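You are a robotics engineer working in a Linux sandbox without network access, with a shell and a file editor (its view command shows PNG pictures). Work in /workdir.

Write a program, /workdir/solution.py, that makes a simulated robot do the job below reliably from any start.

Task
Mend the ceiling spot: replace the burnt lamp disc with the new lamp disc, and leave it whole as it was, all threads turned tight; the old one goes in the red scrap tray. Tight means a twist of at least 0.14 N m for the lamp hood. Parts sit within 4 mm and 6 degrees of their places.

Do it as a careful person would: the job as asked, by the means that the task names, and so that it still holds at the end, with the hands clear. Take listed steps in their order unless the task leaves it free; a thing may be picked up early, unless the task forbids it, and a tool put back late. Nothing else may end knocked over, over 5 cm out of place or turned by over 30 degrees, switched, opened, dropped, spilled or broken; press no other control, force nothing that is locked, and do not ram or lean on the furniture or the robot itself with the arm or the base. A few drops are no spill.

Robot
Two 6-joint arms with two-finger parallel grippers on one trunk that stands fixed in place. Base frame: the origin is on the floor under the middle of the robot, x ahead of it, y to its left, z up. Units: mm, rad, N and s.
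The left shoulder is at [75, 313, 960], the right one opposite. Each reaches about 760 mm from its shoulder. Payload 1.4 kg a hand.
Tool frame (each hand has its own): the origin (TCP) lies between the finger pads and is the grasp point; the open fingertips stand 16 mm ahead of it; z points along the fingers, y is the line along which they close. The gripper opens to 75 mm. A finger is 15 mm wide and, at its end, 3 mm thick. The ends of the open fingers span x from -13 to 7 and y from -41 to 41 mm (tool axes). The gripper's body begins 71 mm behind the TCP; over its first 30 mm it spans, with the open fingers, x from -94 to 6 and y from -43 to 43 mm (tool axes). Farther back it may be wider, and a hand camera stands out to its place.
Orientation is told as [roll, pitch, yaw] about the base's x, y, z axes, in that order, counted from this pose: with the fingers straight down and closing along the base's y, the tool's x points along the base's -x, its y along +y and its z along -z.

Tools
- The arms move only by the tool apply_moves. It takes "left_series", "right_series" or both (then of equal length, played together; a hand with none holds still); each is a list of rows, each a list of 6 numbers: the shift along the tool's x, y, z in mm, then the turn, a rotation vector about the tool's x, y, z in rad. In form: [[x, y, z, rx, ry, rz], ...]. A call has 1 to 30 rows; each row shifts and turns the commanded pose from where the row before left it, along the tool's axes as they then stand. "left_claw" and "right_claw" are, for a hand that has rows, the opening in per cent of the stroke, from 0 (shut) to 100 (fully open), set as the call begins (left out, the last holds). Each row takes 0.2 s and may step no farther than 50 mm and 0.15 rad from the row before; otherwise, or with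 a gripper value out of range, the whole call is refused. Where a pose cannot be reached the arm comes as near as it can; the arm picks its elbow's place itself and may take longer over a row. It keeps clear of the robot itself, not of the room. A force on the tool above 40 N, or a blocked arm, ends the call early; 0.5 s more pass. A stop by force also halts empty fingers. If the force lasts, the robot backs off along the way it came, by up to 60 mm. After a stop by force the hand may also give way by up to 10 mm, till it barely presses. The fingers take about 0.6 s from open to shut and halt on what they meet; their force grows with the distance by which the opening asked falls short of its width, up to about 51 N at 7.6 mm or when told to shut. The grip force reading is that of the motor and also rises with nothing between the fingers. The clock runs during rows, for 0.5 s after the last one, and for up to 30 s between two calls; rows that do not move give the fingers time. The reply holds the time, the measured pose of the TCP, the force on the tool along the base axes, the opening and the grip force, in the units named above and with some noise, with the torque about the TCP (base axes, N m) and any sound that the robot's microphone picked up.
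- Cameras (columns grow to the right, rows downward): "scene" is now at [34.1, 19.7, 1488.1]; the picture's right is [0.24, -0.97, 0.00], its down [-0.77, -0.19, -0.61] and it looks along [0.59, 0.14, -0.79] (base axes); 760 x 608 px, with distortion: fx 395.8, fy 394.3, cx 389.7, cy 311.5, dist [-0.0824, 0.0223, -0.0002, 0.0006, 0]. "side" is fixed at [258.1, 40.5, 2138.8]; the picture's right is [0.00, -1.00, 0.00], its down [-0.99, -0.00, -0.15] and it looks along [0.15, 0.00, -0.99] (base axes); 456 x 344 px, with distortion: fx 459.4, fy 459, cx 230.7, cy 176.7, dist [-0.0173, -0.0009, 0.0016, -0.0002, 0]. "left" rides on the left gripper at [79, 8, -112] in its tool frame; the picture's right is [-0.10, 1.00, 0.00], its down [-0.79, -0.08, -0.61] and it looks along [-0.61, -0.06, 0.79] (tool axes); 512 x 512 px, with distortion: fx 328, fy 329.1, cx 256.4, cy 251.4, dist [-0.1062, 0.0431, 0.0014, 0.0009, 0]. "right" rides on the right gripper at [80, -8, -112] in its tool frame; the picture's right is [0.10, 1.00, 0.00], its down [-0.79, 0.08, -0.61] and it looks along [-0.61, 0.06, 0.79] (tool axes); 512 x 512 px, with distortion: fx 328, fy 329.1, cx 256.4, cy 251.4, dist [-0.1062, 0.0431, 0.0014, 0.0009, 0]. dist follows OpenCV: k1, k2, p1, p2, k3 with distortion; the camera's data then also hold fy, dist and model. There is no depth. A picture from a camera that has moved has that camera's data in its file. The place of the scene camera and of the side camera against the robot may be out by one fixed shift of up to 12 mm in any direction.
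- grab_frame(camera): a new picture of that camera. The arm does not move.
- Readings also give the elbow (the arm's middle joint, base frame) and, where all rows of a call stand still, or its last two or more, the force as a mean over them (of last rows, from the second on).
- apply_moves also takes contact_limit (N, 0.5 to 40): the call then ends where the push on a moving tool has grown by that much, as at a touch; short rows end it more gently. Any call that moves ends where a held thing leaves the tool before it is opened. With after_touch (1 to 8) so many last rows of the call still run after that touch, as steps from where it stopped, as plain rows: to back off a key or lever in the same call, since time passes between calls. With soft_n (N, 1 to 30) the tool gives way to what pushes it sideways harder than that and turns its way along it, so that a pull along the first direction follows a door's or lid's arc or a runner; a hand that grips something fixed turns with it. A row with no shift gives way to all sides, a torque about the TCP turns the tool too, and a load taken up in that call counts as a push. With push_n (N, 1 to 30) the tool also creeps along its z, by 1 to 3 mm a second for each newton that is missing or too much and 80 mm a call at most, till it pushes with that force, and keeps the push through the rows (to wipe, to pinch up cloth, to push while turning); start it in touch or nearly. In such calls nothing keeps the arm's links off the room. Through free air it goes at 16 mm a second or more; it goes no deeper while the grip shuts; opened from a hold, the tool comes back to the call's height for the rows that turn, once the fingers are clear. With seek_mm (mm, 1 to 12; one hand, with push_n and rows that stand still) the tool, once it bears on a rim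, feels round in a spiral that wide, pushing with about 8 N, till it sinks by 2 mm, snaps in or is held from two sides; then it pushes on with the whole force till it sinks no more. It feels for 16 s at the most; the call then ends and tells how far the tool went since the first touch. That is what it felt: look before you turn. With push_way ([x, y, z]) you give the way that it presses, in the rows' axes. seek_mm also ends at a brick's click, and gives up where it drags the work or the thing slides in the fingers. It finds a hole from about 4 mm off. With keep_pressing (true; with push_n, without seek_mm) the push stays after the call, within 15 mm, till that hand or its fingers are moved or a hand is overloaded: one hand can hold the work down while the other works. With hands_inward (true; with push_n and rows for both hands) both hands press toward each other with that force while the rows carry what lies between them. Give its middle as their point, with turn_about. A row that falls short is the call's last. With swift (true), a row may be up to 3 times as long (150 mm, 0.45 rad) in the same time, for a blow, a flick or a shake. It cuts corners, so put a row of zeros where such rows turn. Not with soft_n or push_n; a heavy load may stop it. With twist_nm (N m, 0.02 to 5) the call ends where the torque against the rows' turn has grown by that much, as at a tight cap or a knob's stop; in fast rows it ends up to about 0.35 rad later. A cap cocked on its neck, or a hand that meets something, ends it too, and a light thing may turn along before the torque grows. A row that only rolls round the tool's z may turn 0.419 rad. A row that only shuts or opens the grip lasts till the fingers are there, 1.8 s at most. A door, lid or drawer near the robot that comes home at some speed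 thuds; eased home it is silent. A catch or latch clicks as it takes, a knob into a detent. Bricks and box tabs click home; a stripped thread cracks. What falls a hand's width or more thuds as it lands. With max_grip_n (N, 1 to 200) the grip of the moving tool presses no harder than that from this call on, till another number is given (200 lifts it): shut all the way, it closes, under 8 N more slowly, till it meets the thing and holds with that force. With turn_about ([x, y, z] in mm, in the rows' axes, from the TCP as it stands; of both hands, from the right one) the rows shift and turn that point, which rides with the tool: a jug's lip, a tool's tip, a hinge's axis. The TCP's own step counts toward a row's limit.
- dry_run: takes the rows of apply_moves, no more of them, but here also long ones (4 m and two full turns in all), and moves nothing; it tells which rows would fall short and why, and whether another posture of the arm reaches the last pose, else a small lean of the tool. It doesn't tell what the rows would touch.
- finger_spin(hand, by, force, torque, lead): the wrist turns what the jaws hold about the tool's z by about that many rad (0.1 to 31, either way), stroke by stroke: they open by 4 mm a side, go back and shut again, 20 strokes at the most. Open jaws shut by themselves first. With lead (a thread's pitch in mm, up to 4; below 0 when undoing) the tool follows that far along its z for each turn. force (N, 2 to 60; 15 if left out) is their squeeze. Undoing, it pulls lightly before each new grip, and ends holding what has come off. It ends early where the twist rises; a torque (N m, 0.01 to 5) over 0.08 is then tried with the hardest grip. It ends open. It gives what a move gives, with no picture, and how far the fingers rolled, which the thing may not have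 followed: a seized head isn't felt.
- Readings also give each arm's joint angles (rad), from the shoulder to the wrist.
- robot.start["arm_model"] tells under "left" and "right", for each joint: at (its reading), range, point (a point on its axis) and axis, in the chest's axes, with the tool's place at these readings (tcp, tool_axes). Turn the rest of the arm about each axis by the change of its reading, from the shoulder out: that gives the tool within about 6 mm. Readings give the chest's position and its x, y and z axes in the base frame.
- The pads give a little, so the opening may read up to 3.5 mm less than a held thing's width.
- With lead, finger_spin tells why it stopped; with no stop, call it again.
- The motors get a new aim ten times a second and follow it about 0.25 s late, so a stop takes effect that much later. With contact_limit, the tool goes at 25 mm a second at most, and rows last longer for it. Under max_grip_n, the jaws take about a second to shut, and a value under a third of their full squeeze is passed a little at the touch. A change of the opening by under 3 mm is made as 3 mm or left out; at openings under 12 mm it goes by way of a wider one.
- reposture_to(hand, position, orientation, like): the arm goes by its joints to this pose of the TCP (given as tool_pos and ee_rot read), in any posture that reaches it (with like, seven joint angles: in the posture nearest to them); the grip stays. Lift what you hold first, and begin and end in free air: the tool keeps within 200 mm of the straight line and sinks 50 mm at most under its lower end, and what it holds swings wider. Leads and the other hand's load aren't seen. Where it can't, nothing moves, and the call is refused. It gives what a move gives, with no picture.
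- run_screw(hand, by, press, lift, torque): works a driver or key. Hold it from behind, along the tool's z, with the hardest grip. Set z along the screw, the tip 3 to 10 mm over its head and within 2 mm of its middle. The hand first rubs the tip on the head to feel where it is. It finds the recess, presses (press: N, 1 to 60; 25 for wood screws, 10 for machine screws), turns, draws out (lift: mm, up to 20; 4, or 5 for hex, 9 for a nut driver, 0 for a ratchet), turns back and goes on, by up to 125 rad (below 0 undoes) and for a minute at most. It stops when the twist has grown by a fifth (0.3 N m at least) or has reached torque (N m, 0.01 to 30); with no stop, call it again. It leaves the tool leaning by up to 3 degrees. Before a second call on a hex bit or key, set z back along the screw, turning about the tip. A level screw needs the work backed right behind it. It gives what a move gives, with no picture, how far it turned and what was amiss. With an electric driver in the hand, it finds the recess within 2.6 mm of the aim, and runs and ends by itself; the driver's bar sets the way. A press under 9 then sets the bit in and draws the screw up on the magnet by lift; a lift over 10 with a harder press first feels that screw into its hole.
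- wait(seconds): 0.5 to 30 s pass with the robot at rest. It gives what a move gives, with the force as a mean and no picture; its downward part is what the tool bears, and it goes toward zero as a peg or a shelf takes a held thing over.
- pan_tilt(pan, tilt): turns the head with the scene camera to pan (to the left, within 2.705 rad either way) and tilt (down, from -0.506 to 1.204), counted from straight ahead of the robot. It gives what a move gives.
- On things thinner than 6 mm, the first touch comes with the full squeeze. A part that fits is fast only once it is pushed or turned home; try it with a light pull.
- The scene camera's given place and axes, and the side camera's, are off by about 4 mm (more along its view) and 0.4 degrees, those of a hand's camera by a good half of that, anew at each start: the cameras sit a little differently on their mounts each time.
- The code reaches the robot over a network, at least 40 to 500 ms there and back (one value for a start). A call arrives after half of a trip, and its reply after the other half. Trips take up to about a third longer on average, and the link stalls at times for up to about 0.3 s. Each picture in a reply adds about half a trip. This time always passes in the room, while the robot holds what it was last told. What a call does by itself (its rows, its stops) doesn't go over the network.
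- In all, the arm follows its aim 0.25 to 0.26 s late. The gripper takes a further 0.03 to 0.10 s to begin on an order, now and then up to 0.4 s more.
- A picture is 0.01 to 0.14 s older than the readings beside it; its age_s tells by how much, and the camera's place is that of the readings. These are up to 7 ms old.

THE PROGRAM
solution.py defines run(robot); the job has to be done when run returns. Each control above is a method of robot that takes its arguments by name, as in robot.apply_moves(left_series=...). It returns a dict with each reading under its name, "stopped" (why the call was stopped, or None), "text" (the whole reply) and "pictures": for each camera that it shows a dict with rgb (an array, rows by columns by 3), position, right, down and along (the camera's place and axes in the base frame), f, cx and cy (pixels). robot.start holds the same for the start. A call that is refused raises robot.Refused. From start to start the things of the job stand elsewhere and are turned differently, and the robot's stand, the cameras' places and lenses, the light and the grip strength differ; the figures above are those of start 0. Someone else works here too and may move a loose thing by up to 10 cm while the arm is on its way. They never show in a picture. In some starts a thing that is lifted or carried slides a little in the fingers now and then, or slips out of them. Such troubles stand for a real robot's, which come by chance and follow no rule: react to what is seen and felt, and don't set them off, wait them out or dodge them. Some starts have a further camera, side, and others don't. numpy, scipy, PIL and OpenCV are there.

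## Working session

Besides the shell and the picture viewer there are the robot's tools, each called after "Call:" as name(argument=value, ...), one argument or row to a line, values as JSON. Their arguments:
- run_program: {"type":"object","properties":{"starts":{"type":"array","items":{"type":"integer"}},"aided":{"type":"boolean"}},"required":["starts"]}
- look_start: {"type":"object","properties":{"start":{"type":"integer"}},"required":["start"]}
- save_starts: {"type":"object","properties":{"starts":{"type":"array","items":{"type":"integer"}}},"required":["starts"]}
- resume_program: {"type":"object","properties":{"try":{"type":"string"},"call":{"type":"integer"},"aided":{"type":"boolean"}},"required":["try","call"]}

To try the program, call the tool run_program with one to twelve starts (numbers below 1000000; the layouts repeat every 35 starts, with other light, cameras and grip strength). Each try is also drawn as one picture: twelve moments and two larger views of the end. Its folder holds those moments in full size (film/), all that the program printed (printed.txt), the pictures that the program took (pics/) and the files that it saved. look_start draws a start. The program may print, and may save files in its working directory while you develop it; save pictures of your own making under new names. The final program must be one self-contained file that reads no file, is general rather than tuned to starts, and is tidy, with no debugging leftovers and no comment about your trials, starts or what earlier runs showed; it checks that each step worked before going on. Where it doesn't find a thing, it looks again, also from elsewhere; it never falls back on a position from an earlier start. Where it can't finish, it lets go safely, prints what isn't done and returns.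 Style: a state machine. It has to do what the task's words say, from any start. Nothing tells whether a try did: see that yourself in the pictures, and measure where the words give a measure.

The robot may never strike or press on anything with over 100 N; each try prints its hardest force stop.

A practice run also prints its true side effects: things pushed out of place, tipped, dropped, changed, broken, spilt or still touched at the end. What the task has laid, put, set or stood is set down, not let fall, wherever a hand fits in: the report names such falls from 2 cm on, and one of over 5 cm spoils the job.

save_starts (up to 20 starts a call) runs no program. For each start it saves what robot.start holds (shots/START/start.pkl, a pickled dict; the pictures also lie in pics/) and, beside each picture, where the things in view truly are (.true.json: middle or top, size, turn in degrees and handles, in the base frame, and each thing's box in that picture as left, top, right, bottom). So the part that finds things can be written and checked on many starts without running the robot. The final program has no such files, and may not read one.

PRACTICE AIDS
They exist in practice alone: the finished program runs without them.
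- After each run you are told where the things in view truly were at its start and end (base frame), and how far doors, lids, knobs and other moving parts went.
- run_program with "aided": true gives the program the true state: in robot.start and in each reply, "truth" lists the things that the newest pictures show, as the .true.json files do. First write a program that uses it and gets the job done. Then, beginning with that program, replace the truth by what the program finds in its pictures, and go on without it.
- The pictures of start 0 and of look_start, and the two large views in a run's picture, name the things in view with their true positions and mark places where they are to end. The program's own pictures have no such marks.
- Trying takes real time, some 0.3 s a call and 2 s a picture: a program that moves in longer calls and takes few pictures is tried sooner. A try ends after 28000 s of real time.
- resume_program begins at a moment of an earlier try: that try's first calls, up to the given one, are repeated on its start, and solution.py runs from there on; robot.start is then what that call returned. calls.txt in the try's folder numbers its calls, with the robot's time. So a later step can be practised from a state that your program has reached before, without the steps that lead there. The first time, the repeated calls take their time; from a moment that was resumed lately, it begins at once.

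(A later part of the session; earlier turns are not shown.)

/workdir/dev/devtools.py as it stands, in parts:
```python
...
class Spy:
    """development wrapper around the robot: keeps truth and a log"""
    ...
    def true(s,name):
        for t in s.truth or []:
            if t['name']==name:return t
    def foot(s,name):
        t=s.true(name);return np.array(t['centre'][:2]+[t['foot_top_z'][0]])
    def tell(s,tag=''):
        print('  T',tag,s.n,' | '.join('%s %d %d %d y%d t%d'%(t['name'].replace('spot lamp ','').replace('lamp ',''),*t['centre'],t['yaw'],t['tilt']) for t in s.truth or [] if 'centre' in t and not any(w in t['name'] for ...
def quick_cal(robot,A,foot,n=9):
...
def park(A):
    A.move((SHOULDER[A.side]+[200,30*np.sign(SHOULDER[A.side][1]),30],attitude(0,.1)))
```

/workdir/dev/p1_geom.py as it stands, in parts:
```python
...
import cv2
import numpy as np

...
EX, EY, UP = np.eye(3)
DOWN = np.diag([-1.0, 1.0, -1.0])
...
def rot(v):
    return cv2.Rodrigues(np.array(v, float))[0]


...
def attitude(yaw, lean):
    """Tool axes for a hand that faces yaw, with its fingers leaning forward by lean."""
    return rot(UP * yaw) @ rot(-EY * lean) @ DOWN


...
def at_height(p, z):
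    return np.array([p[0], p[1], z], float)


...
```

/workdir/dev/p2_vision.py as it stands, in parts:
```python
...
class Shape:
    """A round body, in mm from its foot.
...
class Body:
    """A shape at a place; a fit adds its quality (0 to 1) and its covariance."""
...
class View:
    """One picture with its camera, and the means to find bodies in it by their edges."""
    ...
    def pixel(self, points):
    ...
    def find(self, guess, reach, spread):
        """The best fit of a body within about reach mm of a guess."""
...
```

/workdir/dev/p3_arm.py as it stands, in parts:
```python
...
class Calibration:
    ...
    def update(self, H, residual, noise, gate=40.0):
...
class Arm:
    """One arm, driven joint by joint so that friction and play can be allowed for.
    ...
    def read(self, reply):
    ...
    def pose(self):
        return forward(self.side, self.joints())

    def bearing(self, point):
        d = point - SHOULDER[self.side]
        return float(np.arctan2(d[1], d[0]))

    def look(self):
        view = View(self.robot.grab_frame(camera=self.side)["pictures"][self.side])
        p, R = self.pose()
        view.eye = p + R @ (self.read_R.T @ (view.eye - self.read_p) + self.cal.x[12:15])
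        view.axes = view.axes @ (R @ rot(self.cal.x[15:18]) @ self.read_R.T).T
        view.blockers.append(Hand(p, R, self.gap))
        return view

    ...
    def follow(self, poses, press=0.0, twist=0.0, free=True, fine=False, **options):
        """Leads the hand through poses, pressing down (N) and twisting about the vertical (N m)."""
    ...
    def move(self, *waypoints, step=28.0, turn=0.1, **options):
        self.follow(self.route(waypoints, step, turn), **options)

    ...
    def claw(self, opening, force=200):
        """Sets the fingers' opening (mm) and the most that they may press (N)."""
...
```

View /workdir/pics/m.png

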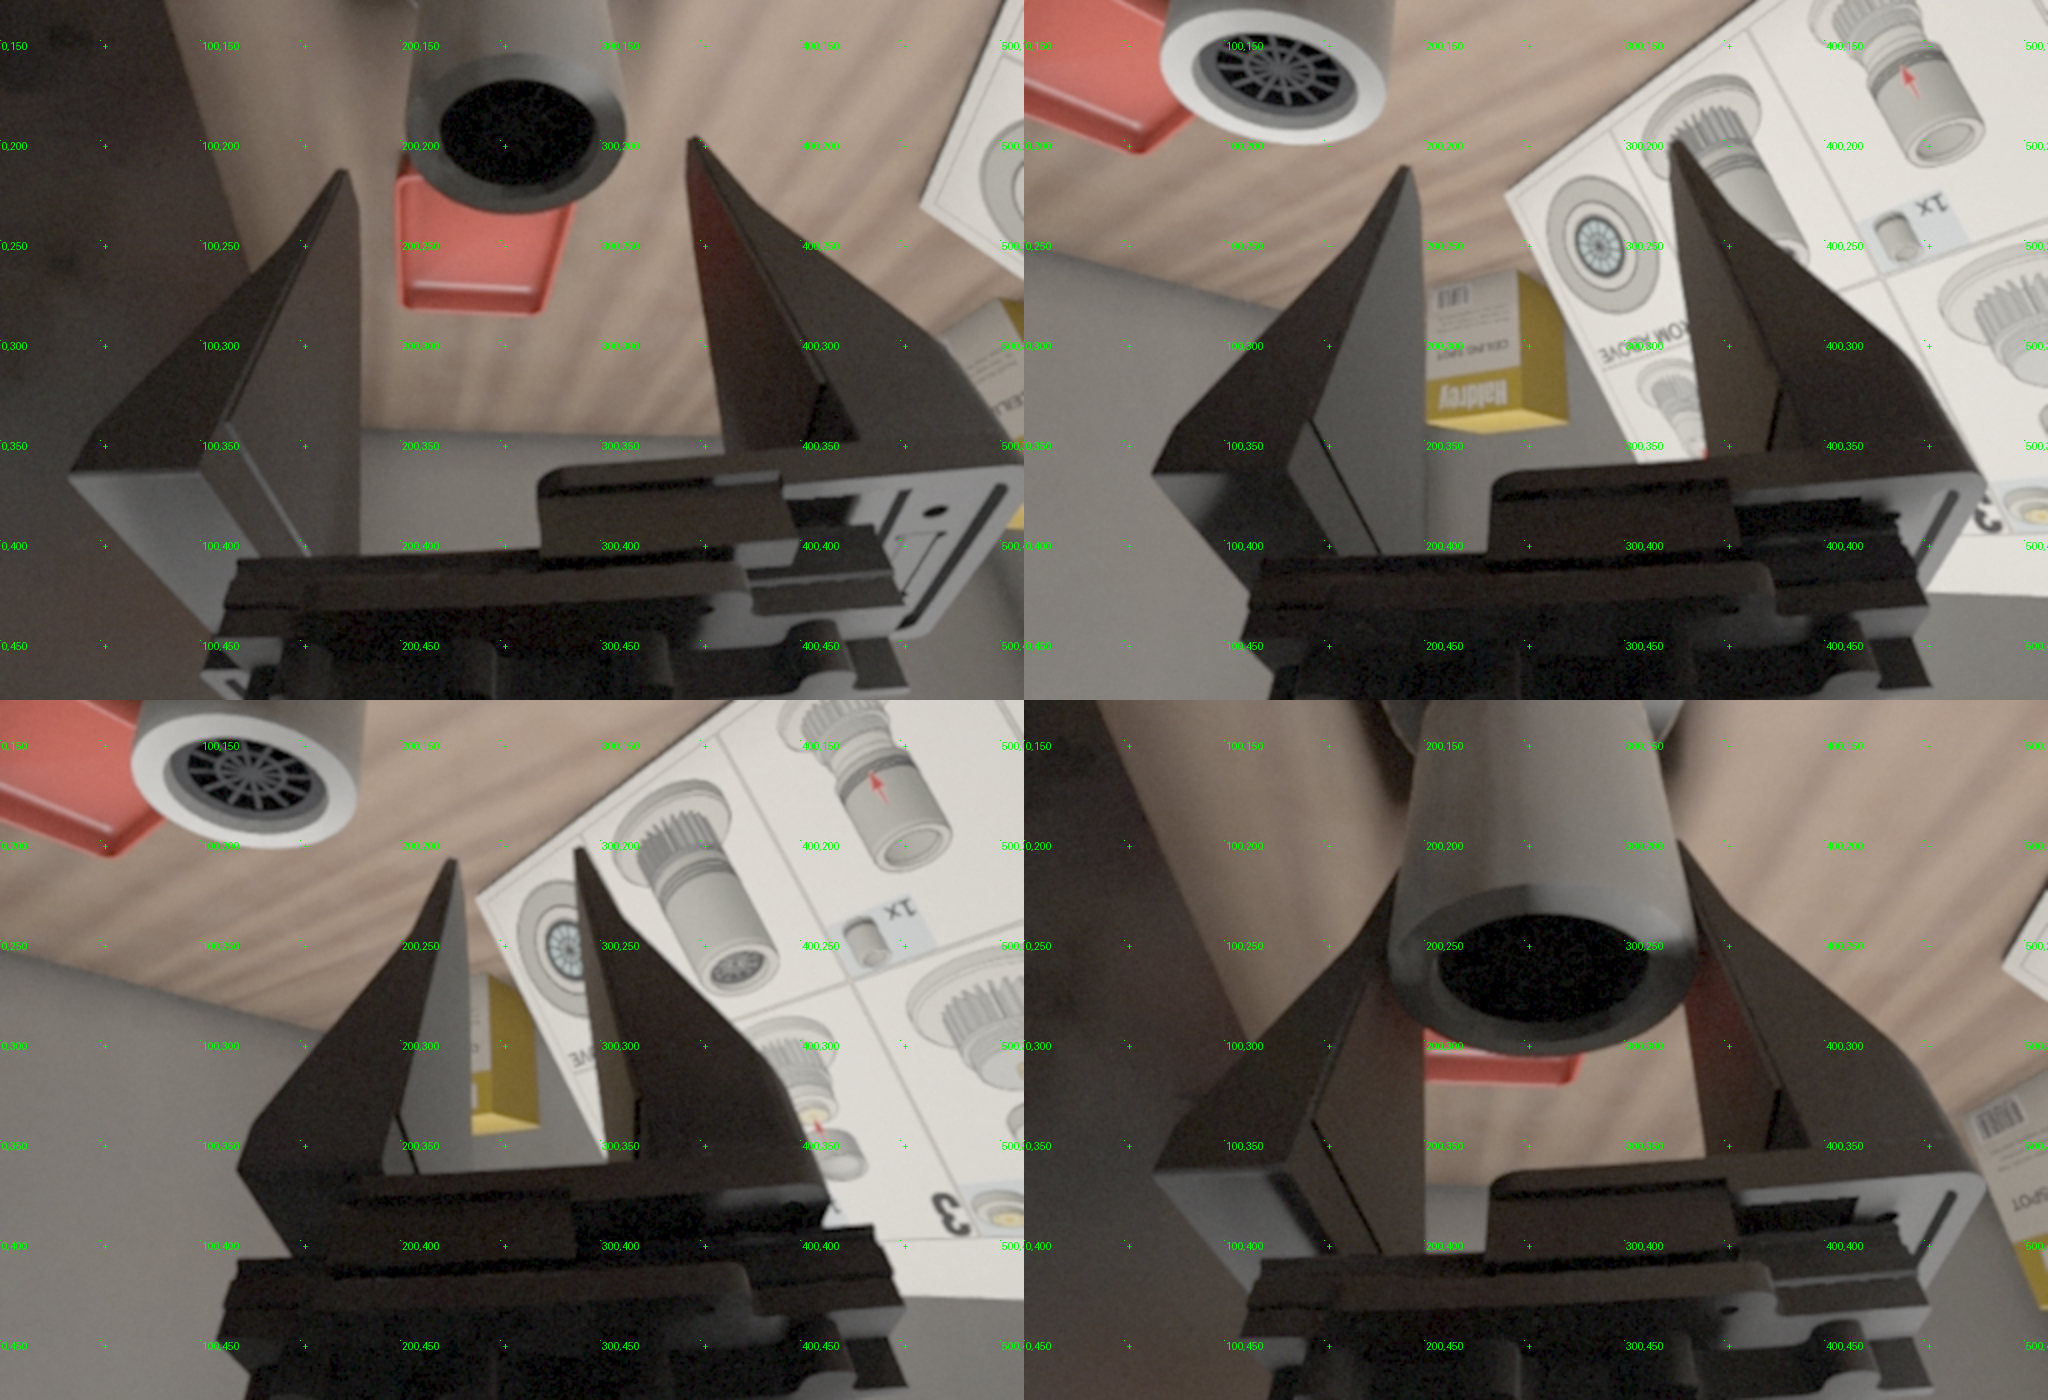

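```bash
cd /workdir/dev; cat > t2.py <<'E'
exec(open('p1_geom.py').read()+open('p2_vision.py').read())
import json
from scipy.optimize import least_squares
np.set_printoptions(precision=1,suppress=True)
pic=json.load(open('../runs/010_start1/pics/077_left.json'));pic['rgb']=np.zeros((512,512,3),np.uint8)
pic.update(position=[79,8,-112],right=[-.1,1,0],down=[-.79,-.08,-.61],along=[-.61,-.06,.79])
import pickle
for i in (0,1,2,3):
  s=pickle.load(open(f'../shots/{i}/start.pkl','rb'))
  for side in('left','right'):
    r,p,y=s[side+'_ee_rot'];R=rot(UP*y)@rot(EY*p)@rot(EX*r)@DOWN;P=np.array(s[side+'_tool_pos']);c=s['pictures'][side]
    print(side,R.T@(c['position']-P),R.T@c['right']*1000,R.T@c['along']*1000,c['f'],c['cx'],c['cy'])
    if i==1 and side=='left': pic.update(position=R.T@(c['position']-P),right=R.T@c['right'],down=R.T@c['down'],along=R.T@c['along'])
v=View(pic)
for name,s,obs in[('tip',-1,{75:(172,215.5),57:(190.5,213),25:(225.5,209.5)}),('far',-1,{75:(179.5,234),25:(233.5,228)}),('knee',-1,{75:(148,252),25:(205,249)}),('corner',-1,{75:(35,365),57:(64,367),25:(119,364)}),('pad',-1,{75:(114,342),57:(144,339),25:(199,336)}),('faredge',-1,{75:(180,360),25:(236,356)}),
  ('tip',1,{75:(348,198),57:(327,199.5),25:(290,204)}),('knee',1,{75:(377,236),25:(313,240)}),('o',1,{75:(470,298),25:(380,305)}),('corner',1,{75:(512,360),57:(481,366),25:(413,372)}),('pad',1,{75:(411,321),57:(378,324),25:(319,329)})]:
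    r=least_squares(lambda X:np.concatenate([v.pixel(X+s*EY*g/2)-u for g,u in obs.items()]),[0,0,0.]);print(name,s,r.x,np.abs(r.fun).max().round(1))
E
python3 t2.py
```

```text
left [  79.5    8.  -112.2] [-96.  995.4   2.7] [-608.9  -60.8  790.8] 328.0 256.4 251.4
right [  79.4   -8.4 -112.1] [ 97.6 995.2   2.2] [-609.    57.8  791.1] 328.0 256.4 251.4
left [  78.9    8.5 -112. ] [-98.5 995.2   0.4] [-608.1  -60.5  791.7] 328.0 256.4 251.4
right [  80.    -7.2 -112. ] [ 97.5 995.3   0. ] [-607.7   59.5  791.9] 328.0 256.4 251.4
left [  79.8    7.7 -112. ] [-96.5 995.3   1.2] [-608.5  -59.9  791.3] 328.0 256.4 251.4
right [  79.    -8.6 -112.2] [ 98.2 995.1  -0.3] [-608.4   60.2  791.4] 328.0 256.4 251.4
left [  79.1    7.8 -112.1] [-97.3 995.3   1.6] [-608.9  -60.8  791. ] 328.0 256.4 251.4
right [  80.7   -7.1 -112.5] [ 98.2 995.1   0.9] [-609.7   59.4  790.4] 328.0 256.4 251.4
tip -1 [ 5.2 -0.5 16.3] 0.6
far -1 [-1.6  2.6 10.8] 0.7
knee -1 [-1.6 -8.8 -2.2] 0.8
corner -1 [  7.4 -23.  -63.1] 1.6
pad -1 [  7.3  -2.1 -55.3] 1.2
faredge -1 [-41.6   0.1 -28.4] 0.6
tip 1 [ 8.3  3.4 12.1] 0.9
knee 1 [ 2.5 10.6 -8.4] 0.5
o 1 [ 10.7  23.  -51.3] 0.2
corner 1 [  4.7  27.5 -68. ] 3.0
pad 1 [  7.4   5.9 -55.1] 0.5
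```

```bash
cd /workdir/dev; cat > p2b_hand.py <<'E'
class Hand:
    """The fingers and the gripper's body as convex solids that hide things from a camera."""

    FINGER = ConvexHull([[7, 0, 16], [7, 3, 16], [-9, 0, 15], [-9, 3, 15], [4, 10, -8], [10, 23, -51],
                         [8, 0, -71], [8, 27, -71], [-76, 0, -71], [-76, 27, -71]]).equations
    BODY = ConvexHull(list(itertools.product((-94, 11), (-70, 70), (-60, -101)))).equations

    def __init__(self, p, R, gap):
        self.p, self.R = p, R
        finger = self.FINGER - np.outer(self.FINGER[:, 1], [0, 0, 0, gap / 2])
        self.solids = [finger, finger * [1, -1, 1, 1], self.BODY]

    def hides(self, points, eye, grow=0.0):
        X, d = (points - self.p) @ self.R, (eye - points) @ self.R
        hidden = np.zeros(len(X), bool)
        for planes in self.solids:
            rate = d @ planes[:, :3].T
            t = (grow - planes[:, 3] - X @ planes[:, :3].T) / np.where(np.abs(rate) < 1e-9, 1e-9, rate)
            hidden |= np.where(rate < 0, t, 0).max(1).clip(0) < np.where(rate < 0, 1, t).min(1).clip(max=1)
        return hidden


E
sed -i 's/^import numpy as np$/import numpy as np\nfrom scipy.spatial import ConvexHull/' p1_geom.py
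cat > p2c_tmp.py <<'E'
SPOT=Shape([(45.15,6.8,1,'all'),(28.2,113,1,'all'),(20.8,113,-1,'all'),(45,-1,0,'near'),(29.3,40.5,0,'near')],[(29,45,110)],[(27.8,8.5,112.),(44.3,0.5,6.)])
E
cat > e7.py <<'E'
def run(robot):
    robot=Spy(robot);L=Arm(robot,'left');foot=robot.foot('spot lamp base')
    park(Arm(robot,'right'));quick_cal(robot,L,foot);foot=L.cal.x[18:].copy();rad=L.bearing(foot)
    at=lambda a:attitude(rad+a,.26)
    L.move((foot+UP*150,at(-1.3)));L.move((foot+UP*95,at(-1.3)),step=15)
    for k in range(16):
        p=foot+UP*(95+k*.6)
        L.move((p,at(-1.3)));L.claw(0)
        L.follow([(p,at(-1.3))]*3+[(p,at(a)) for a in np.linspace(-1.3,1.3,22)],press=15)
        e=L.pose()[0]-p;T=L.torque[2]
        L.follow([(p,at(1.3))],free=False);L.claw(75);v=L.look();robot.tell()
        b=v.find(Body(SPOT,foot),5,(5,5,.02));print(k,e,T,b.foot-foot,round(b.quality,2),robot.true('lamp hood')['foot_top_z']);foot[:2]=b.foot[:2]
        L.follow([(at_height(foot,p[2]),at(a)) for a in np.linspace(1.3,-1.3,21)])
E
cat p1_geom.py p2_vision.py p2b_hand.py p2c_tmp.py p3_arm.py devtools.py e7.py > ../solution.py
```

```text
(no output)
```

Call:
run_program(
  starts=[1],
  aided=true,
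)

```text
start 1: the program ran to its end; ended at 287 s after 131 calls; force stops 0; side effects: none; picture: runs/013_start1/film.png
truly, at the start (base frame, mm): spot lamp base middle [350.0, 112.0, 769.0], turned -92.0 degrees; new lamp disc middle [260.0, 262.0, 749.0], turned -88.0 degrees; frosted lens middle [350.0, 112.0, 830.0], turned -92.0 degrees; louvre middle [350.0, 112.0, 841.0], turned -92.0 degrees; lamp hood middle [350.0, 112.0, 817.0], turned -92.0 degrees; red scrap tray top [474.0, -7.0, 744.0], turned -45.0 degrees; leaflet middle [468.0, 379.0, 873.0], turned -27.0 degrees; scrap tray middle [474.0, -7.0, 751.0], turned -45.0 degrees
truly, at the end (base frame, mm): spot lamp base middle [340.0, 125.0, 769.0], turned -79.0 degrees; new lamp disc middle [260.0, 262.0, 749.0], turned -88.0 degrees; frosted lens middle [340.0, 123.0, 830.0], turned -78.0 degrees; louvre middle [340.0, 124.0, 841.0], turned -78.0 degrees; lamp hood middle [339.0, 125.0, 821.0], turned 142.0 degrees; red scrap tray top [474.0, -7.0, 744.0], turned -45.0 degrees; scrap tray middle [474.0, -7.0, 751.0], turned -45.0 degrees; leaflet middle [468.0, 379.0, 873.0], turned -27.0 degrees
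5 [-0.05  0.76  0.28] 0.6 [784.0, 857.0]
  T  60 base 344 121 769 y-82 t0 | new disc 260 262 749 y-88 t0 | frosted lens 342 121 830 y-81 t0 | louvre 342 121 841 y-82 t0 | hood 344 121 821 y85 t0
5 [-6.11 -1.71 -3.4 ] -0.05 [-2.15  1.88 -0.33] 0.54 [784.0, 857.0]
  T  67 base 343 123 769 y-81 t0 | new disc 260 262 749 y-88 t0 | frosted lens 341 122 830 y-81 t0 | louvre 341 123 841 y-82 t0 | hood 343 123 821 y-126 t0
6 [-3.66 -1.13 -1.02] -0.09 [ 0.07  2.14 -0.06] 0.55 [785.0, 858.0]
  T  74 base 343 123 769 y-81 t0 | new disc 260 262 749 y-88 t0 | frosted lens 342 123 830 y-80 t0 | louvre 342 123 841 y-80 t0 | hood 342 123 821 y23 t0
7 [-2.65 -2.43 -0.91] -0.09 [-1.35 -0.41  0.22] 0.56 [785.0, 858.0]
  T  81 base 343 123 769 y-81 t0 | new disc 260 262 749 y-88 t0 | frosted lens 342 123 830 y-80 t0 | louvre 342 123 841 y-80 t0 | hood 343 123 821 y171 t0
8 [-2.01 -1.23 -1.89] -0.11 [-0.16  0.05 -0.36] 0.53 [785.0, 858.0]
  T  88 base 343 123 769 y-81 t0 | new disc 260 262 749 y-88 t0 | frosted lens 342 123 830 y-80 t0 | louvre 342 123 841 y-80 t0 | hood 343 123 821 y-38 t0
9 [-1.23 -2.17  0.38] -0.08 [ 0.2   0.05 -0.3 ] 0.51 [785.0, 858.0]
  T  95 base 341 124 769 y-80 t0 | new disc 260 262 749 y-88 t0 | frosted lens 341 123 830 y-79 t0 | louvre 341 124 841 y-79 t0 | hood 342 124 821 y113 t0
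10 [-4.33 -3.03 -3.01] -0.12 [-1.6   0.49  0.03] 0.52 [785.0, 858.0]
  T  102 base 341 124 769 y-80 t0 | new disc 260 262 749 y-88 t0 | frosted lens 341 123 830 y-79 t0 | louvre 341 124 841 y-79 t0 | hood 341 124 821 y-97 t0
11 [-2.93 -2.51 -2.52] -0.1 [-0.07  0.77 -0.2 ] 0.52 [785.0, 858.0]
  T  109 base 341 124 769 y-80 t0 | new disc 260 262 749 y-88 t0 | frosted lens 340 123 830 y-79 t0 | louvre 341 124 841 y-79 t0 | hood 341 124 821 y54 t0
12 [-1.67 -3.1  -0.23] -0.11 [ 0.02 -0.29  0.16] 0.53 [785.0, 858.0]
  T  116 base 341 124 769 y-80 t0 | new disc 260 262 749 y-88 t0 | frosted lens 340 124 830 y-79 t0 | louvre 341 124 841 y-79 t0 | hood 341 125 821 y-157 t0
13 [-2.88 -2.9  -2.5 ] -0.1 [-0.46  0.23 -0.16] 0.53 [785.0, 858.0]
  T  123 base 340 125 769 y-80 t0 | new disc 260 262 749 y-88 t0 | frosted lens 339 124 830 y-79 t0 | louvre 339 125 841 y-79 t0 | hood 340 125 821 y-7 t0
14 [-3.42 -2.73 -3.68] -0.1 [-1.24  0.87 -0.05] 0.52 [785.0, 858.0]
  T  130 base 340 125 769 y-79 t0 | new disc 260 262 749 y-88 t0 | frosted lens 340 123 830 y-78 t0 | louvre 340 124 841 y-78 t0 | hood 339 125 821 y142 t0
15 [-1.49 -2.61 -1.13] -0.11 [ 0.51 -0.12  0.24] 0.54 [785.0, 858.0]
```

```bash
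cd /workdir; cat $(ls -d runs/* | tail -1)/printed.txt | sed 's/| new disc[^|]*//; s/| frosted lens[^|]*//' | head -28
```

```text
cal 0.63 [ 1.69 -7.35  3.91] [-17.71  28.62] True
cal 0.63 [-0.55 -0.28 -0.  ] [-2.14  2.31] True
cal 0.62 [2.56 1.81 0.02] [4.37 0.43] True
cal 0.86 [-2.09 -0.82 -0.08] [ 0.36 -0.93] True
cal 0.91 [-1.07  0.97  1.1 ] [ 0.15 -4.75] True
cal 0.86 [-1.24  0.12  0.9 ] [0.76 1.59] True
cal 0.53 [ 0.6   1.54 -6.68] [-3.25 -1.45] False
cal 0.72 [ 0.54  0.11 -0.22] [-1.2  -0.08] True
[  1.   6.  -1.  21. -13.  -2.   0.   0.   1.   3.   8.   0.] [-2.96 -0.7   1.04] [-1.81  1.09  0.14] [347.21 113.21 740.11] band [ 4.48 19.3  16.94 12.65 10.82 11.82]
  T  25 base 348 116 769 y-84 t0 | louvre 347 115 841 y-84 t0 | hood 348 116 818 y55 t0
0 [-7.15 -0.32 -0.96] -0.08 [-4.38  4.6   0.78] 0.65 [781.0, 854.0]
  T  32 base 346 116 769 y-84 t0 | louvre 345 115 841 y-84 t0 | hood 346 116 818 y-154 t0
1 [-4.47 -2.19 -2.52] -0.04 [-1.27  0.69 -1.52] 0.57 [782.0, 855.0]
  T  39 base 347 118 769 y-84 t0 | louvre 346 117 841 y-84 t0 | hood 347 118 819 y-4 t0
2 [-4.89 -3.28 -3.23] -0.05 [-0.11  1.4   1.66] 0.63 [782.0, 855.0]
  T  46 base 346 119 769 y-82 t0 | louvre 344 118 841 y-82 t0 | hood 346 119 819 y145 t0
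3 [-3.6  -2.08 -2.82] -0.05 [-0.18  1.11  0.21] 0.53 [783.0, 856.0]
  T  53 base 346 120 769 y-81 t0 | louvre 344 120 841 y-81 t0 | hood 346 120 820 y-65 t0
4 [-3.33 -2.91 -0.82] -0.05 [-0.05  0.76  0.28] 0.6 [784.0, 857.0]
  T  60 base 344 121 769 y-82 t0 | louvre 342 121 841 y-82 t0 | hood 344 121 821 y85 t0
5 [-6.11 -1.71 -3.4 ] -0.05 [-2.15  1.88 -0.33] 0.54 [784.0, 857.0]
  T  67 base 343 123 769 y-81 t0 | louvre 341 123 841 y-82 t0 | hood 343 123 821 y-126 t0
6 [-3.66 -1.13 -1.02] -0.09 [ 0.07  2.14 -0.06] 0.55 [785.0, 858.0]
  T  74 base 343 123 769 y-81 t0 | louvre 342 123 841 y-80 t0 | hood 342 123 821 y23 t0
7 [-2.65 -2.43 -0.91] -0.09 [-1.35 -0.41  0.22] 0.56 [785.0, 858.0]
  T  81 base 343 123 769 y-81 t0 | louvre 342 123 841 y-80 t0 | hood 343 123 821 y171 t0
8 [-2.01 -1.23 -1.89] -0.11 [-0.16  0.05 -0.36] 0.53 [785.0, 858.0]
  T  88 base 343 123 769 y-81 t0 | louvre 342 123 841 y-80 t0 | hood 343 123 821 y-38 t0
```

```bash
cd /workdir/dev; ls -la; cat p1_geom.py p2_vision.py p2b_hand.py p2c_tmp.py
```

```text
total 432
drwxr-xr-x 2 agent agent   4096 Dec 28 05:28 .
drwxr-xr-x 7 agent agent   4096 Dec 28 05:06 ..
-rw-r--r-- 1 agent agent    950 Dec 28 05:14 a1.py
-rw-r--r-- 1 agent agent    478 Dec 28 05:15 a2.py
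-rw-r--r-- 1 agent agent    984 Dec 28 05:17 a3.py
-rw-r--r-- 1 agent agent   1778 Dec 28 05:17 a4.py
-rw-r--r-- 1 agent agent   2077 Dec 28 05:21 devtools.py
-rw-r--r-- 1 agent agent    641 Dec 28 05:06 e1.py
-rw-r--r-- 1 agent agent    604 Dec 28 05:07 e2.py
-rw-r--r-- 1 agent agent    801 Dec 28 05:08 e3.py
-rw-r--r-- 1 agent agent   1953 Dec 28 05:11 e4.py
-rw-r--r-- 1 agent agent   1305 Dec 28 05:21 e5.py
-rw-r--r-- 1 agent agent   1035 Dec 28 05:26 e6.py
-rw-r--r-- 1 agent agent    826 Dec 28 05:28 e7.py
-rw-r--r-- 1 agent agent 314844 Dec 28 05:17 fits.pkl
-rw-r--r-- 1 agent agent   3868 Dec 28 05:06 lib0.py
-rw-r--r-- 1 agent agent    559 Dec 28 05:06 mont.py
-rw-r--r-- 1 agent agent   3284 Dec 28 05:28 p1_geom.py
-rw-r--r-- 1 agent agent  10860 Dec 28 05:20 p2_vision.py
-rw-r--r-- 1 agent agent   1069 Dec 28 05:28 p2b_hand.py
-rw-r--r-- 1 agent agent    273 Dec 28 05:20 p2b_tmp.py
-rw-r--r-- 1 agent agent    157 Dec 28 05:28 p2c_tmp.py
-rw-r--r-- 1 agent agent   9192 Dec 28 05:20 p3_arm.py
-rw-r--r-- 1 agent agent    668 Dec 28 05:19 t1.py
-rw-r--r-- 1 agent agent   1537 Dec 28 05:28 t2.py
-rw-r--r-- 1 agent agent   8194 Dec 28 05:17 vis0.py
import itertools

import cv2
import numpy as np
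from scipy.spatial import ConvexHull

# ---------------------------------------------------------------- geometry

EX, EY, UP = np.eye(3)
DOWN = np.diag([-1.0, 1.0, -1.0])


def unit(v):
    return v / np.maximum(np.linalg.norm(v, axis=-1, keepdims=True), 1e-12)


def rot(v):
    return cv2.Rodrigues(np.array(v, float))[0]


def rotvec(R):
    sine = np.array([R[2, 1] - R[1, 2], R[0, 2] - R[2, 0], R[1, 0] - R[0, 1]]) / 2
    return unit(sine) * np.arctan2(np.linalg.norm(sine), (np.trace(R) - 1) / 2)


def turn_onto(a, b):
    """The smallest turn that takes direction a to direction b, as a rotation vector."""
    c = np.cross(a, b)
    return unit(c) * np.arctan2(np.linalg.norm(c), a @ b)


def attitude(yaw, lean):
    """Tool axes for a hand that faces yaw, with its fingers leaning forward by lean."""
    return rot(UP * yaw) @ rot(-EY * lean) @ DOWN


def heading(yaw):
    return np.array([np.cos(yaw), np.sin(yaw), 0.0])


def level(v):
    return np.array([v[0], v[1], 0.0])


def span(a, b):
    return float(np.hypot(a[0] - b[0], a[1] - b[1]))


def at_height(p, z):
    return np.array([p[0], p[1], z], float)


# ---------------------------------------------------------------- kinematics

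SHOULDER = {"left": np.array([60.0, 300.0, 960.0]), "right": np.array([60.0, -300.0, 960.0])}
JOINT_AXES = np.array([UP, EY, EY, EY, EX, UP])
LINKS = np.array([[20, 0, 0], [0, 0, 264], [-60, 0, 245], [0, 0, 74], [0, 0, 0], [44, 0, 166.3]])
JOINT_LOW = np.array([-1.9, -1.0, 0.62, -1.45, -1.2, -1.95])
JOINT_HIGH = np.array([1.9, 1.95, 2.9, 1.47, 1.2, 1.95])


def chain(side, q):
    """Points on the six joint axes and the TCP, the axes, and the tool's orientation."""
    points, axes, R = [SHOULDER[side]], [], np.eye(3)
    for angle, axis, link in zip(q, JOINT_AXES, LINKS):
        axes.append(R @ axis)
        R = R @ rot(axis * angle)
        points.append(points[-1] + R @ link)
    return np.array(points), np.array(axes), R


def forward(side, q):
    points, _, R = chain(side, q)
    return points[-1], R


def jacobian(side, q):
    points, axes, _ = chain(side, q)
    return np.vstack([np.cross(axes, points[-1] - points[:-1]).T, axes.T])


def inverse(side, p, R):
    """Joint angles (elbow up) for a tool pose; out of reach gives a straight elbow."""
    wrist = p - R @ LINKS[5] - SHOULDER[side]
    swing = np.arctan2(wrist[1], wrist[0])
    M = rot(-UP * swing) @ R
    pitch = np.arctan2(M[0, 2], M[2, 2]) % (2 * np.pi)
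    out = np.hypot(wrist[0], wrist[1]) - LINKS[0, 0] - LINKS[3, 2] * np.sin(pitch)
    up = wrist[2] - LINKS[3, 2] * np.cos(pitch)
    upper, fore = np.linalg.norm(LINKS[1:3], axis=1)
    bend = np.arccos(np.clip((out**2 + up**2 - upper**2 - fore**2) / (2 * upper * fore), -1, 1))
    lift = np.arctan2(out, up) - np.arctan2(fore * np.sin(bend), upper + fore * np.cos(bend))
    elbow = bend + np.arctan2(-LINKS[2, 0], LINKS[2, 2])
    return np.array([swing, lift, elbow, pitch - lift - elbow,
                     -np.arcsin(np.clip(M[1, 2], -1, 1)), np.arctan2(M[1, 0], M[1, 1])])


def margin(side, p, R):
    """How far (rad) the pose stays inside the joints' usable range."""
    q = inverse(side, p, R)
    return float(min((q - JOINT_LOW).min(), (JOINT_HIGH - q).min()))


# ---------------------------------------------------------------- edge fitting

class Shape:
    """A round body, in mm from its foot.

    rims: (radius, height, contrast, side); contrast 1 is bright inside, -1 dark inside, 0 either.
    walls: (radius, low, high) cylinders whose silhouette shows.
    solids: (radius, low, high) cylinders that hide what is behind them.
    """

    def __init__(self, rims=(), walls=(), solids=()):
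        self.rims, self.walls, self.solids = list(rims), list(walls), list(solids)

    def raised(self, dz):
        return Shape([(r, h + dz, c, s) for r, h, c, s in self.rims],
                     [(r, a + dz, b + dz) for r, a, b in self.walls],
                     [(r, a + dz, b + dz) for r, a, b in self.solids])

    def __add__(self, other):
        return Shape(self.rims + other.rims, self.walls + other.walls, self.solids + other.solids)


class Body:
    """A shape at a place; a fit adds its quality (0 to 1) and its covariance."""

    def __init__(self, shape, foot, axis=UP, quality=0.0, cov=None):
        self.shape, self.foot, self.axis = shape, np.array(foot, float), np.array(axis, float)
        self.quality, self.cov = quality, cov

    def axes(self):
        across = unit(np.cross(self.axis, EX if abs(self.axis[0]) < 0.9 else EY))
        return np.array([across, np.cross(self.axis, across), self.axis])

    def point(self, height):
        return self.foot + height * self.axis

    def moved(self, shift):
        return Body(self.shape, self.foot + shift, self.axis)

    def hides(self, points, eye, grow=0.0):
        B = self.axes()
        X = (points - self.foot) @ B.T
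        d = (eye - points) @ B.T
        rise = np.where(np.abs(d[:, 2]) < 1e-6, 1e-6, d[:, 2])
        nearest = -(X[:, :2] * d[:, :2]).sum(1) / np.maximum((d[:, :2] ** 2).sum(1), 1e-9)
        hidden = np.zeros(len(X), bool)
        for r, low, high in self.shape.solids:
            a, b = (low - grow - X[:, 2]) / rise, (high + grow - X[:, 2]) / rise
            t0, t1 = np.maximum(np.minimum(a, b), 0), np.minimum(np.maximum(a, b), 1)
            t = np.clip(nearest, t0, t1)[:, None]
            hidden |= (t1 > t0) & (np.linalg.norm(X[:, :2] + t * d[:, :2], axis=1) < r + grow)
        return hidden


class View:
    """One picture with its camera, and the means to find bodies in it by their edges."""

    def __init__(self, picture):
        self.rgb = np.asarray(picture["rgb"])
        self.eye = np.array(picture["position"], float)
        u, _, vt = np.linalg.svd(np.array([picture[k] for k in ("right", "down", "along")], float))
        self.axes = u @ vt
        self.focal = np.array([picture["f"], picture.get("fy", picture["f"])])
        self.centre = np.array([picture["cx"], picture["cy"]])
        self.dist = np.array(picture.get("dist", np.zeros(5)), float)
        image = self.rgb.astype(np.float32)
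        tones = np.dstack([image @ np.float32([0.1, 0.35, 0.55]), 1.5 * (image[..., 0] - image[..., 2])])
        self.light = cv2.GaussianBlur(tones[..., 0], (0, 0), 2.5) + 14
        sharp = cv2.GaussianBlur(tones, (0, 0), 0.8) - 0.8 * cv2.GaussianBlur(tones, (0, 0), 3.0)
        self.slopes = np.dstack([cv2.Sobel(sharp, cv2.CV_32F, 1, 0), cv2.Sobel(sharp, cv2.CV_32F, 0, 1)]) / 8
        self.free = np.zeros(image.shape[:2], np.uint8)
        self.free[3:-3, 3:-3] = 1
        self.blockers = []

    def pixel(self, points):
        Y = (points - self.eye) @ self.axes.T
        depth = np.maximum(Y[..., 2], 1e-3)
        x, y = np.clip(Y[..., 0] / depth, -9, 9), np.clip(Y[..., 1] / depth, -9, 9)
        r = np.minimum(x * x + y * y, 2.5)
        k1, k2, p1, p2, k3 = self.dist
        gain = 1 + r * (k1 + r * (k2 + r * k3))
        return np.stack([x * gain + 2 * p1 * x * y + p2 * (r + 2 * x * x),
                         y * gain + p1 * (r + 2 * y * y) + 2 * p2 * x * y], -1) * self.focal + self.centre

    def ray(self, pixel):
        K = np.array([[self.focal[0], 0, self.centre[0]], [0, self.focal[1], self.centre[1]], [0, 0, 1]])
        x, y = cv2.undistortPoints(np.array(pixel, float).reshape(1, 1, 2), K, self.dist).ravel()
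        return unit(np.array([x, y, 1.0]) @ self.axes)

    @staticmethod
    def sample(image, pixels, how=cv2.INTER_LINEAR):
        flat = pixels.reshape(-1, 2).astype(np.float32)
        width = min(len(flat), 4096)
        grid = np.vstack([flat, np.zeros((-len(flat) % width, 2), np.float32)]).reshape(-1, width, 2)
        values = cv2.remap(image, grid, None, how).reshape((-1,) + image.shape[2:])
        return values[:len(flat)].reshape(pixels.shape[:-1] + image.shape[2:])

    def sees(self, pixels):
        return self.sample(self.free, pixels, cv2.INTER_NEAREST) > 0

    def edge(self, pixels, normals, contrast, how=cv2.INTER_LINEAR):
        g = self.sample(self.slopes, pixels, how)
        tone = g[..., 0] * normals[..., 0] + g[..., 2] * normals[..., 1]
        hue = g[..., 1] * normals[..., 0] + g[..., 3] * normals[..., 1]
        fall = np.where(contrast == 0, np.abs(tone), -contrast * tone)
        return np.hypot(np.maximum(fall, 0), hue * (fall > -0.3 * np.abs(hue)))

    def outline(self, body, spacing=3.0):
        """The body's visible edges: points, pixels, outward normals in the picture, contrast, number."""
        B = body.axes()
        eye = B @ (self.eye - body.foot)
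        azimuth, off_axis = np.arctan2(eye[1], eye[0]), np.hypot(eye[0], eye[1])
        density = self.focal[0] / np.linalg.norm(eye) / spacing
        rows = []
        for k, (r, h, contrast, side) in enumerate(body.shape.rims):
            turn = np.linspace(0, 2 * np.pi, int(np.clip(2 * np.pi * r * density, 20, 110)), endpoint=False)
            if side != "all":
                turn = turn[(np.cos(turn) * off_axis > r) == (side == "near")]
            c, s, one = np.cos(turn + azimuth), np.sin(turn + azimuth), np.ones(len(turn))
            rows.append(np.c_[r * c, r * s, h * one, -s, c, 0 * one, contrast * one, k * one])
        for k, (r, low, high) in enumerate(body.shape.walls, len(rows)):
            n = int(np.clip((high - low) * density * off_axis / np.linalg.norm(eye), 2, 40))
            for side in (-1, 1) if off_axis > 1.15 * r else ():
                x, y, _ = r * heading(azimuth + side * np.arccos(r / off_axis))
                rows.append([[x, y, z, 0, 0, side, 0, k] for z in np.linspace(low, high, n)])
        rows = np.vstack(rows)
        points = body.foot + rows[:, :3] @ B
        hidden = body.hides(points, self.eye)
        for blocker in self.blockers:
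            hidden |= blocker.hides(points, self.eye, 2.0)
        points, rows = points[~hidden], rows[~hidden]
        pixels = self.pixel(points)
        along = unit(self.pixel(points + 0.1 * rows[:, 3:6] @ B) - pixels)
        return points, pixels, np.c_[-along[:, 1], along[:, 0]], rows[:, 6], rows[:, 7]

    def sweep(self, body, reach):
        """Slides the outline over the picture, up to reach mm; gives the best score and place."""
        points, pixels, normals, contrast, _ = self.outline(body, 5.0)
        if len(points) < 8:
            return 0.0, body
        middle = points.mean(0)
        distance = np.linalg.norm(middle - self.eye)
        steps = np.ceil(min(reach * self.focal[0] / distance, 75) / 1.5)
        grid = np.arange(-steps, steps + 1) * 1.5
        shifts = np.stack(np.meshgrid(grid, grid), -1).reshape(-1, 1, 2)
        trial = pixels + shifts
        e = self.edge(trial, normals, contrast) / np.maximum(self.sample(self.light, trial), 14)
        score = np.where(self.sees(trial), e / (e + 0.05), 0.2).mean(1)
        best = score.argmax()
        place = self.eye + self.ray(self.pixel(middle) + shifts[best, 0]) * distance
        return float(score[best]), body.moved(place - middle)

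    def offsets(self, points, pixels, normals, contrast, width):
        """For each outline point: the way to the picture's edge, its weight, and pixels per mm."""
        t = np.arange(-width - 1, width + 1.01, 0.5)
        line = pixels[:, None] + t[:, None] * normals[:, None]
        along = np.c_[-normals[:, 1], normals[:, 0]][:, None]
        e = sum(self.edge(line + k * along, normals[:, None], contrast[:, None], cv2.INTER_CUBIC)
                for k in (-1, 0, 1)) / 3 / self.sample(self.light, pixels)[:, None]
        mid = e[:, 1:-1]
        merit = mid / (mid + 0.04) * ((mid >= e[:, :-2]) & (mid > e[:, 2:])) * np.exp(-0.5 * (t[1:-1] / width) ** 2)
        i, k = np.arange(len(e)), merit.argmax(1) + 1
        before, peak, after = e[i, k - 1], e[i, k], e[i, k + 1]
        way = t[k] + 0.25 * np.clip((before - after) / np.minimum(before - 2 * peak + after, -1e-9), -1, 1)
        weight = np.where(merit.max(1) > 0, peak**2 / (peak**2 + 0.025**2), 0)
        gain = np.stack([((self.pixel(points + 0.1 * b) - pixels) * normals).sum(1) * 10 for b in np.eye(3)], 1)
        return way, weight, gain

    def refine(self, start, prior, spread, widths=(5, 3, 2, 1.5, 1.5)):
        """Fits place and tilt to the edges; spread (across, height, tilt) ties it to the prior."""
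        body = Body(start.shape, start.foot, start.axis)
        tie = np.diag(np.array(spread, float)[[0, 0, 1, 2, 2, 2]] ** -2)
        for width in widths:
            points, pixels, normals, contrast, _ = self.outline(body)
            seen = self.sees(pixels) if len(points) else np.zeros(0, bool)
            if seen.sum() < 12:
                return Body(start.shape, start.foot, start.axis)
            way, weight, gain = self.offsets(points[seen], pixels[seen], normals[seen], contrast[seen], width)
            lever = np.cross(points[seen] - body.foot, gain)
            J = np.c_[gain, lever - np.outer(lever @ body.axis, body.axis)]
            pull = tie @ np.r_[prior.foot - body.foot, turn_onto(body.axis, prior.axis)]
            step = np.zeros(6)
            for scale in (width, width / 2, width / 3, max(width / 4, 0.4)):
                w = weight / (1 + ((way - J @ step) / scale) ** 2) ** 2 / 1.5**2
                information = J.T @ (J * w[:, None]) + tie
                step = np.linalg.solve(information, J.T @ (w * way) + pull)
            body = Body(body.shape, body.foot + step[:3], rot(step[3:]) @ body.axis)
        body.quality = float((weight * (np.abs(way - J @ step) < 0.9)).sum() / max(seen.sum(), 0.5 * len(seen)))
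        body.cov = np.linalg.inv(information)
        return body

    def find(self, guess, reach, spread):
        """The best fit of a body within about reach mm of a guess."""
        depth = unit(guess.foot - self.eye)
        nearer = [d for d in (0, -1, 1, -2, 2) if abs(d) * 8 <= min(reach, 2 * spread[1])]
        starts = sorted((self.sweep(guess.moved(depth * d * 8), reach) for d in nearer), key=lambda s: -s[0])
        return max((self.refine(start, guess, spread) for _, start in starts[:2]), key=lambda b: b.quality)


class Hand:
    """The fingers and the gripper's body as convex solids that hide things from a camera."""

    FINGER = ConvexHull([[7, 0, 16], [7, 3, 16], [-9, 0, 15], [-9, 3, 15], [4, 10, -8], [10, 23, -51],
                         [8, 0, -71], [8, 27, -71], [-76, 0, -71], [-76, 27, -71]]).equations
    BODY = ConvexHull(list(itertools.product((-94, 11), (-70, 70), (-60, -101)))).equations

    def __init__(self, p, R, gap):
        self.p, self.R = p, R
        finger = self.FINGER - np.outer(self.FINGER[:, 1], [0, 0, 0, gap / 2])
        self.solids = [finger, finger * [1, -1, 1, 1], self.BODY]

    def hides(self, points, eye, grow=0.0):
        X, d = (points - self.p) @ self.R, (eye - points) @ self.R
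        hidden = np.zeros(len(X), bool)
        for planes in self.solids:
            rate = d @ planes[:, :3].T
            t = (grow - planes[:, 3] - X @ planes[:, :3].T) / np.where(np.abs(rate) < 1e-9, 1e-9, rate)
            hidden |= np.where(rate < 0, t, 0).max(1).clip(0) < np.where(rate < 0, 1, t).min(1).clip(max=1)
        return hidden


SPOT=Shape([(45.15,6.8,1,'all'),(28.2,113,1,'all'),(20.8,113,-1,'all'),(45,-1,0,'near'),(29.3,40.5,0,'near')],[(29,45,110)],[(27.8,8.5,112.),(44.3,0.5,6.)])
```

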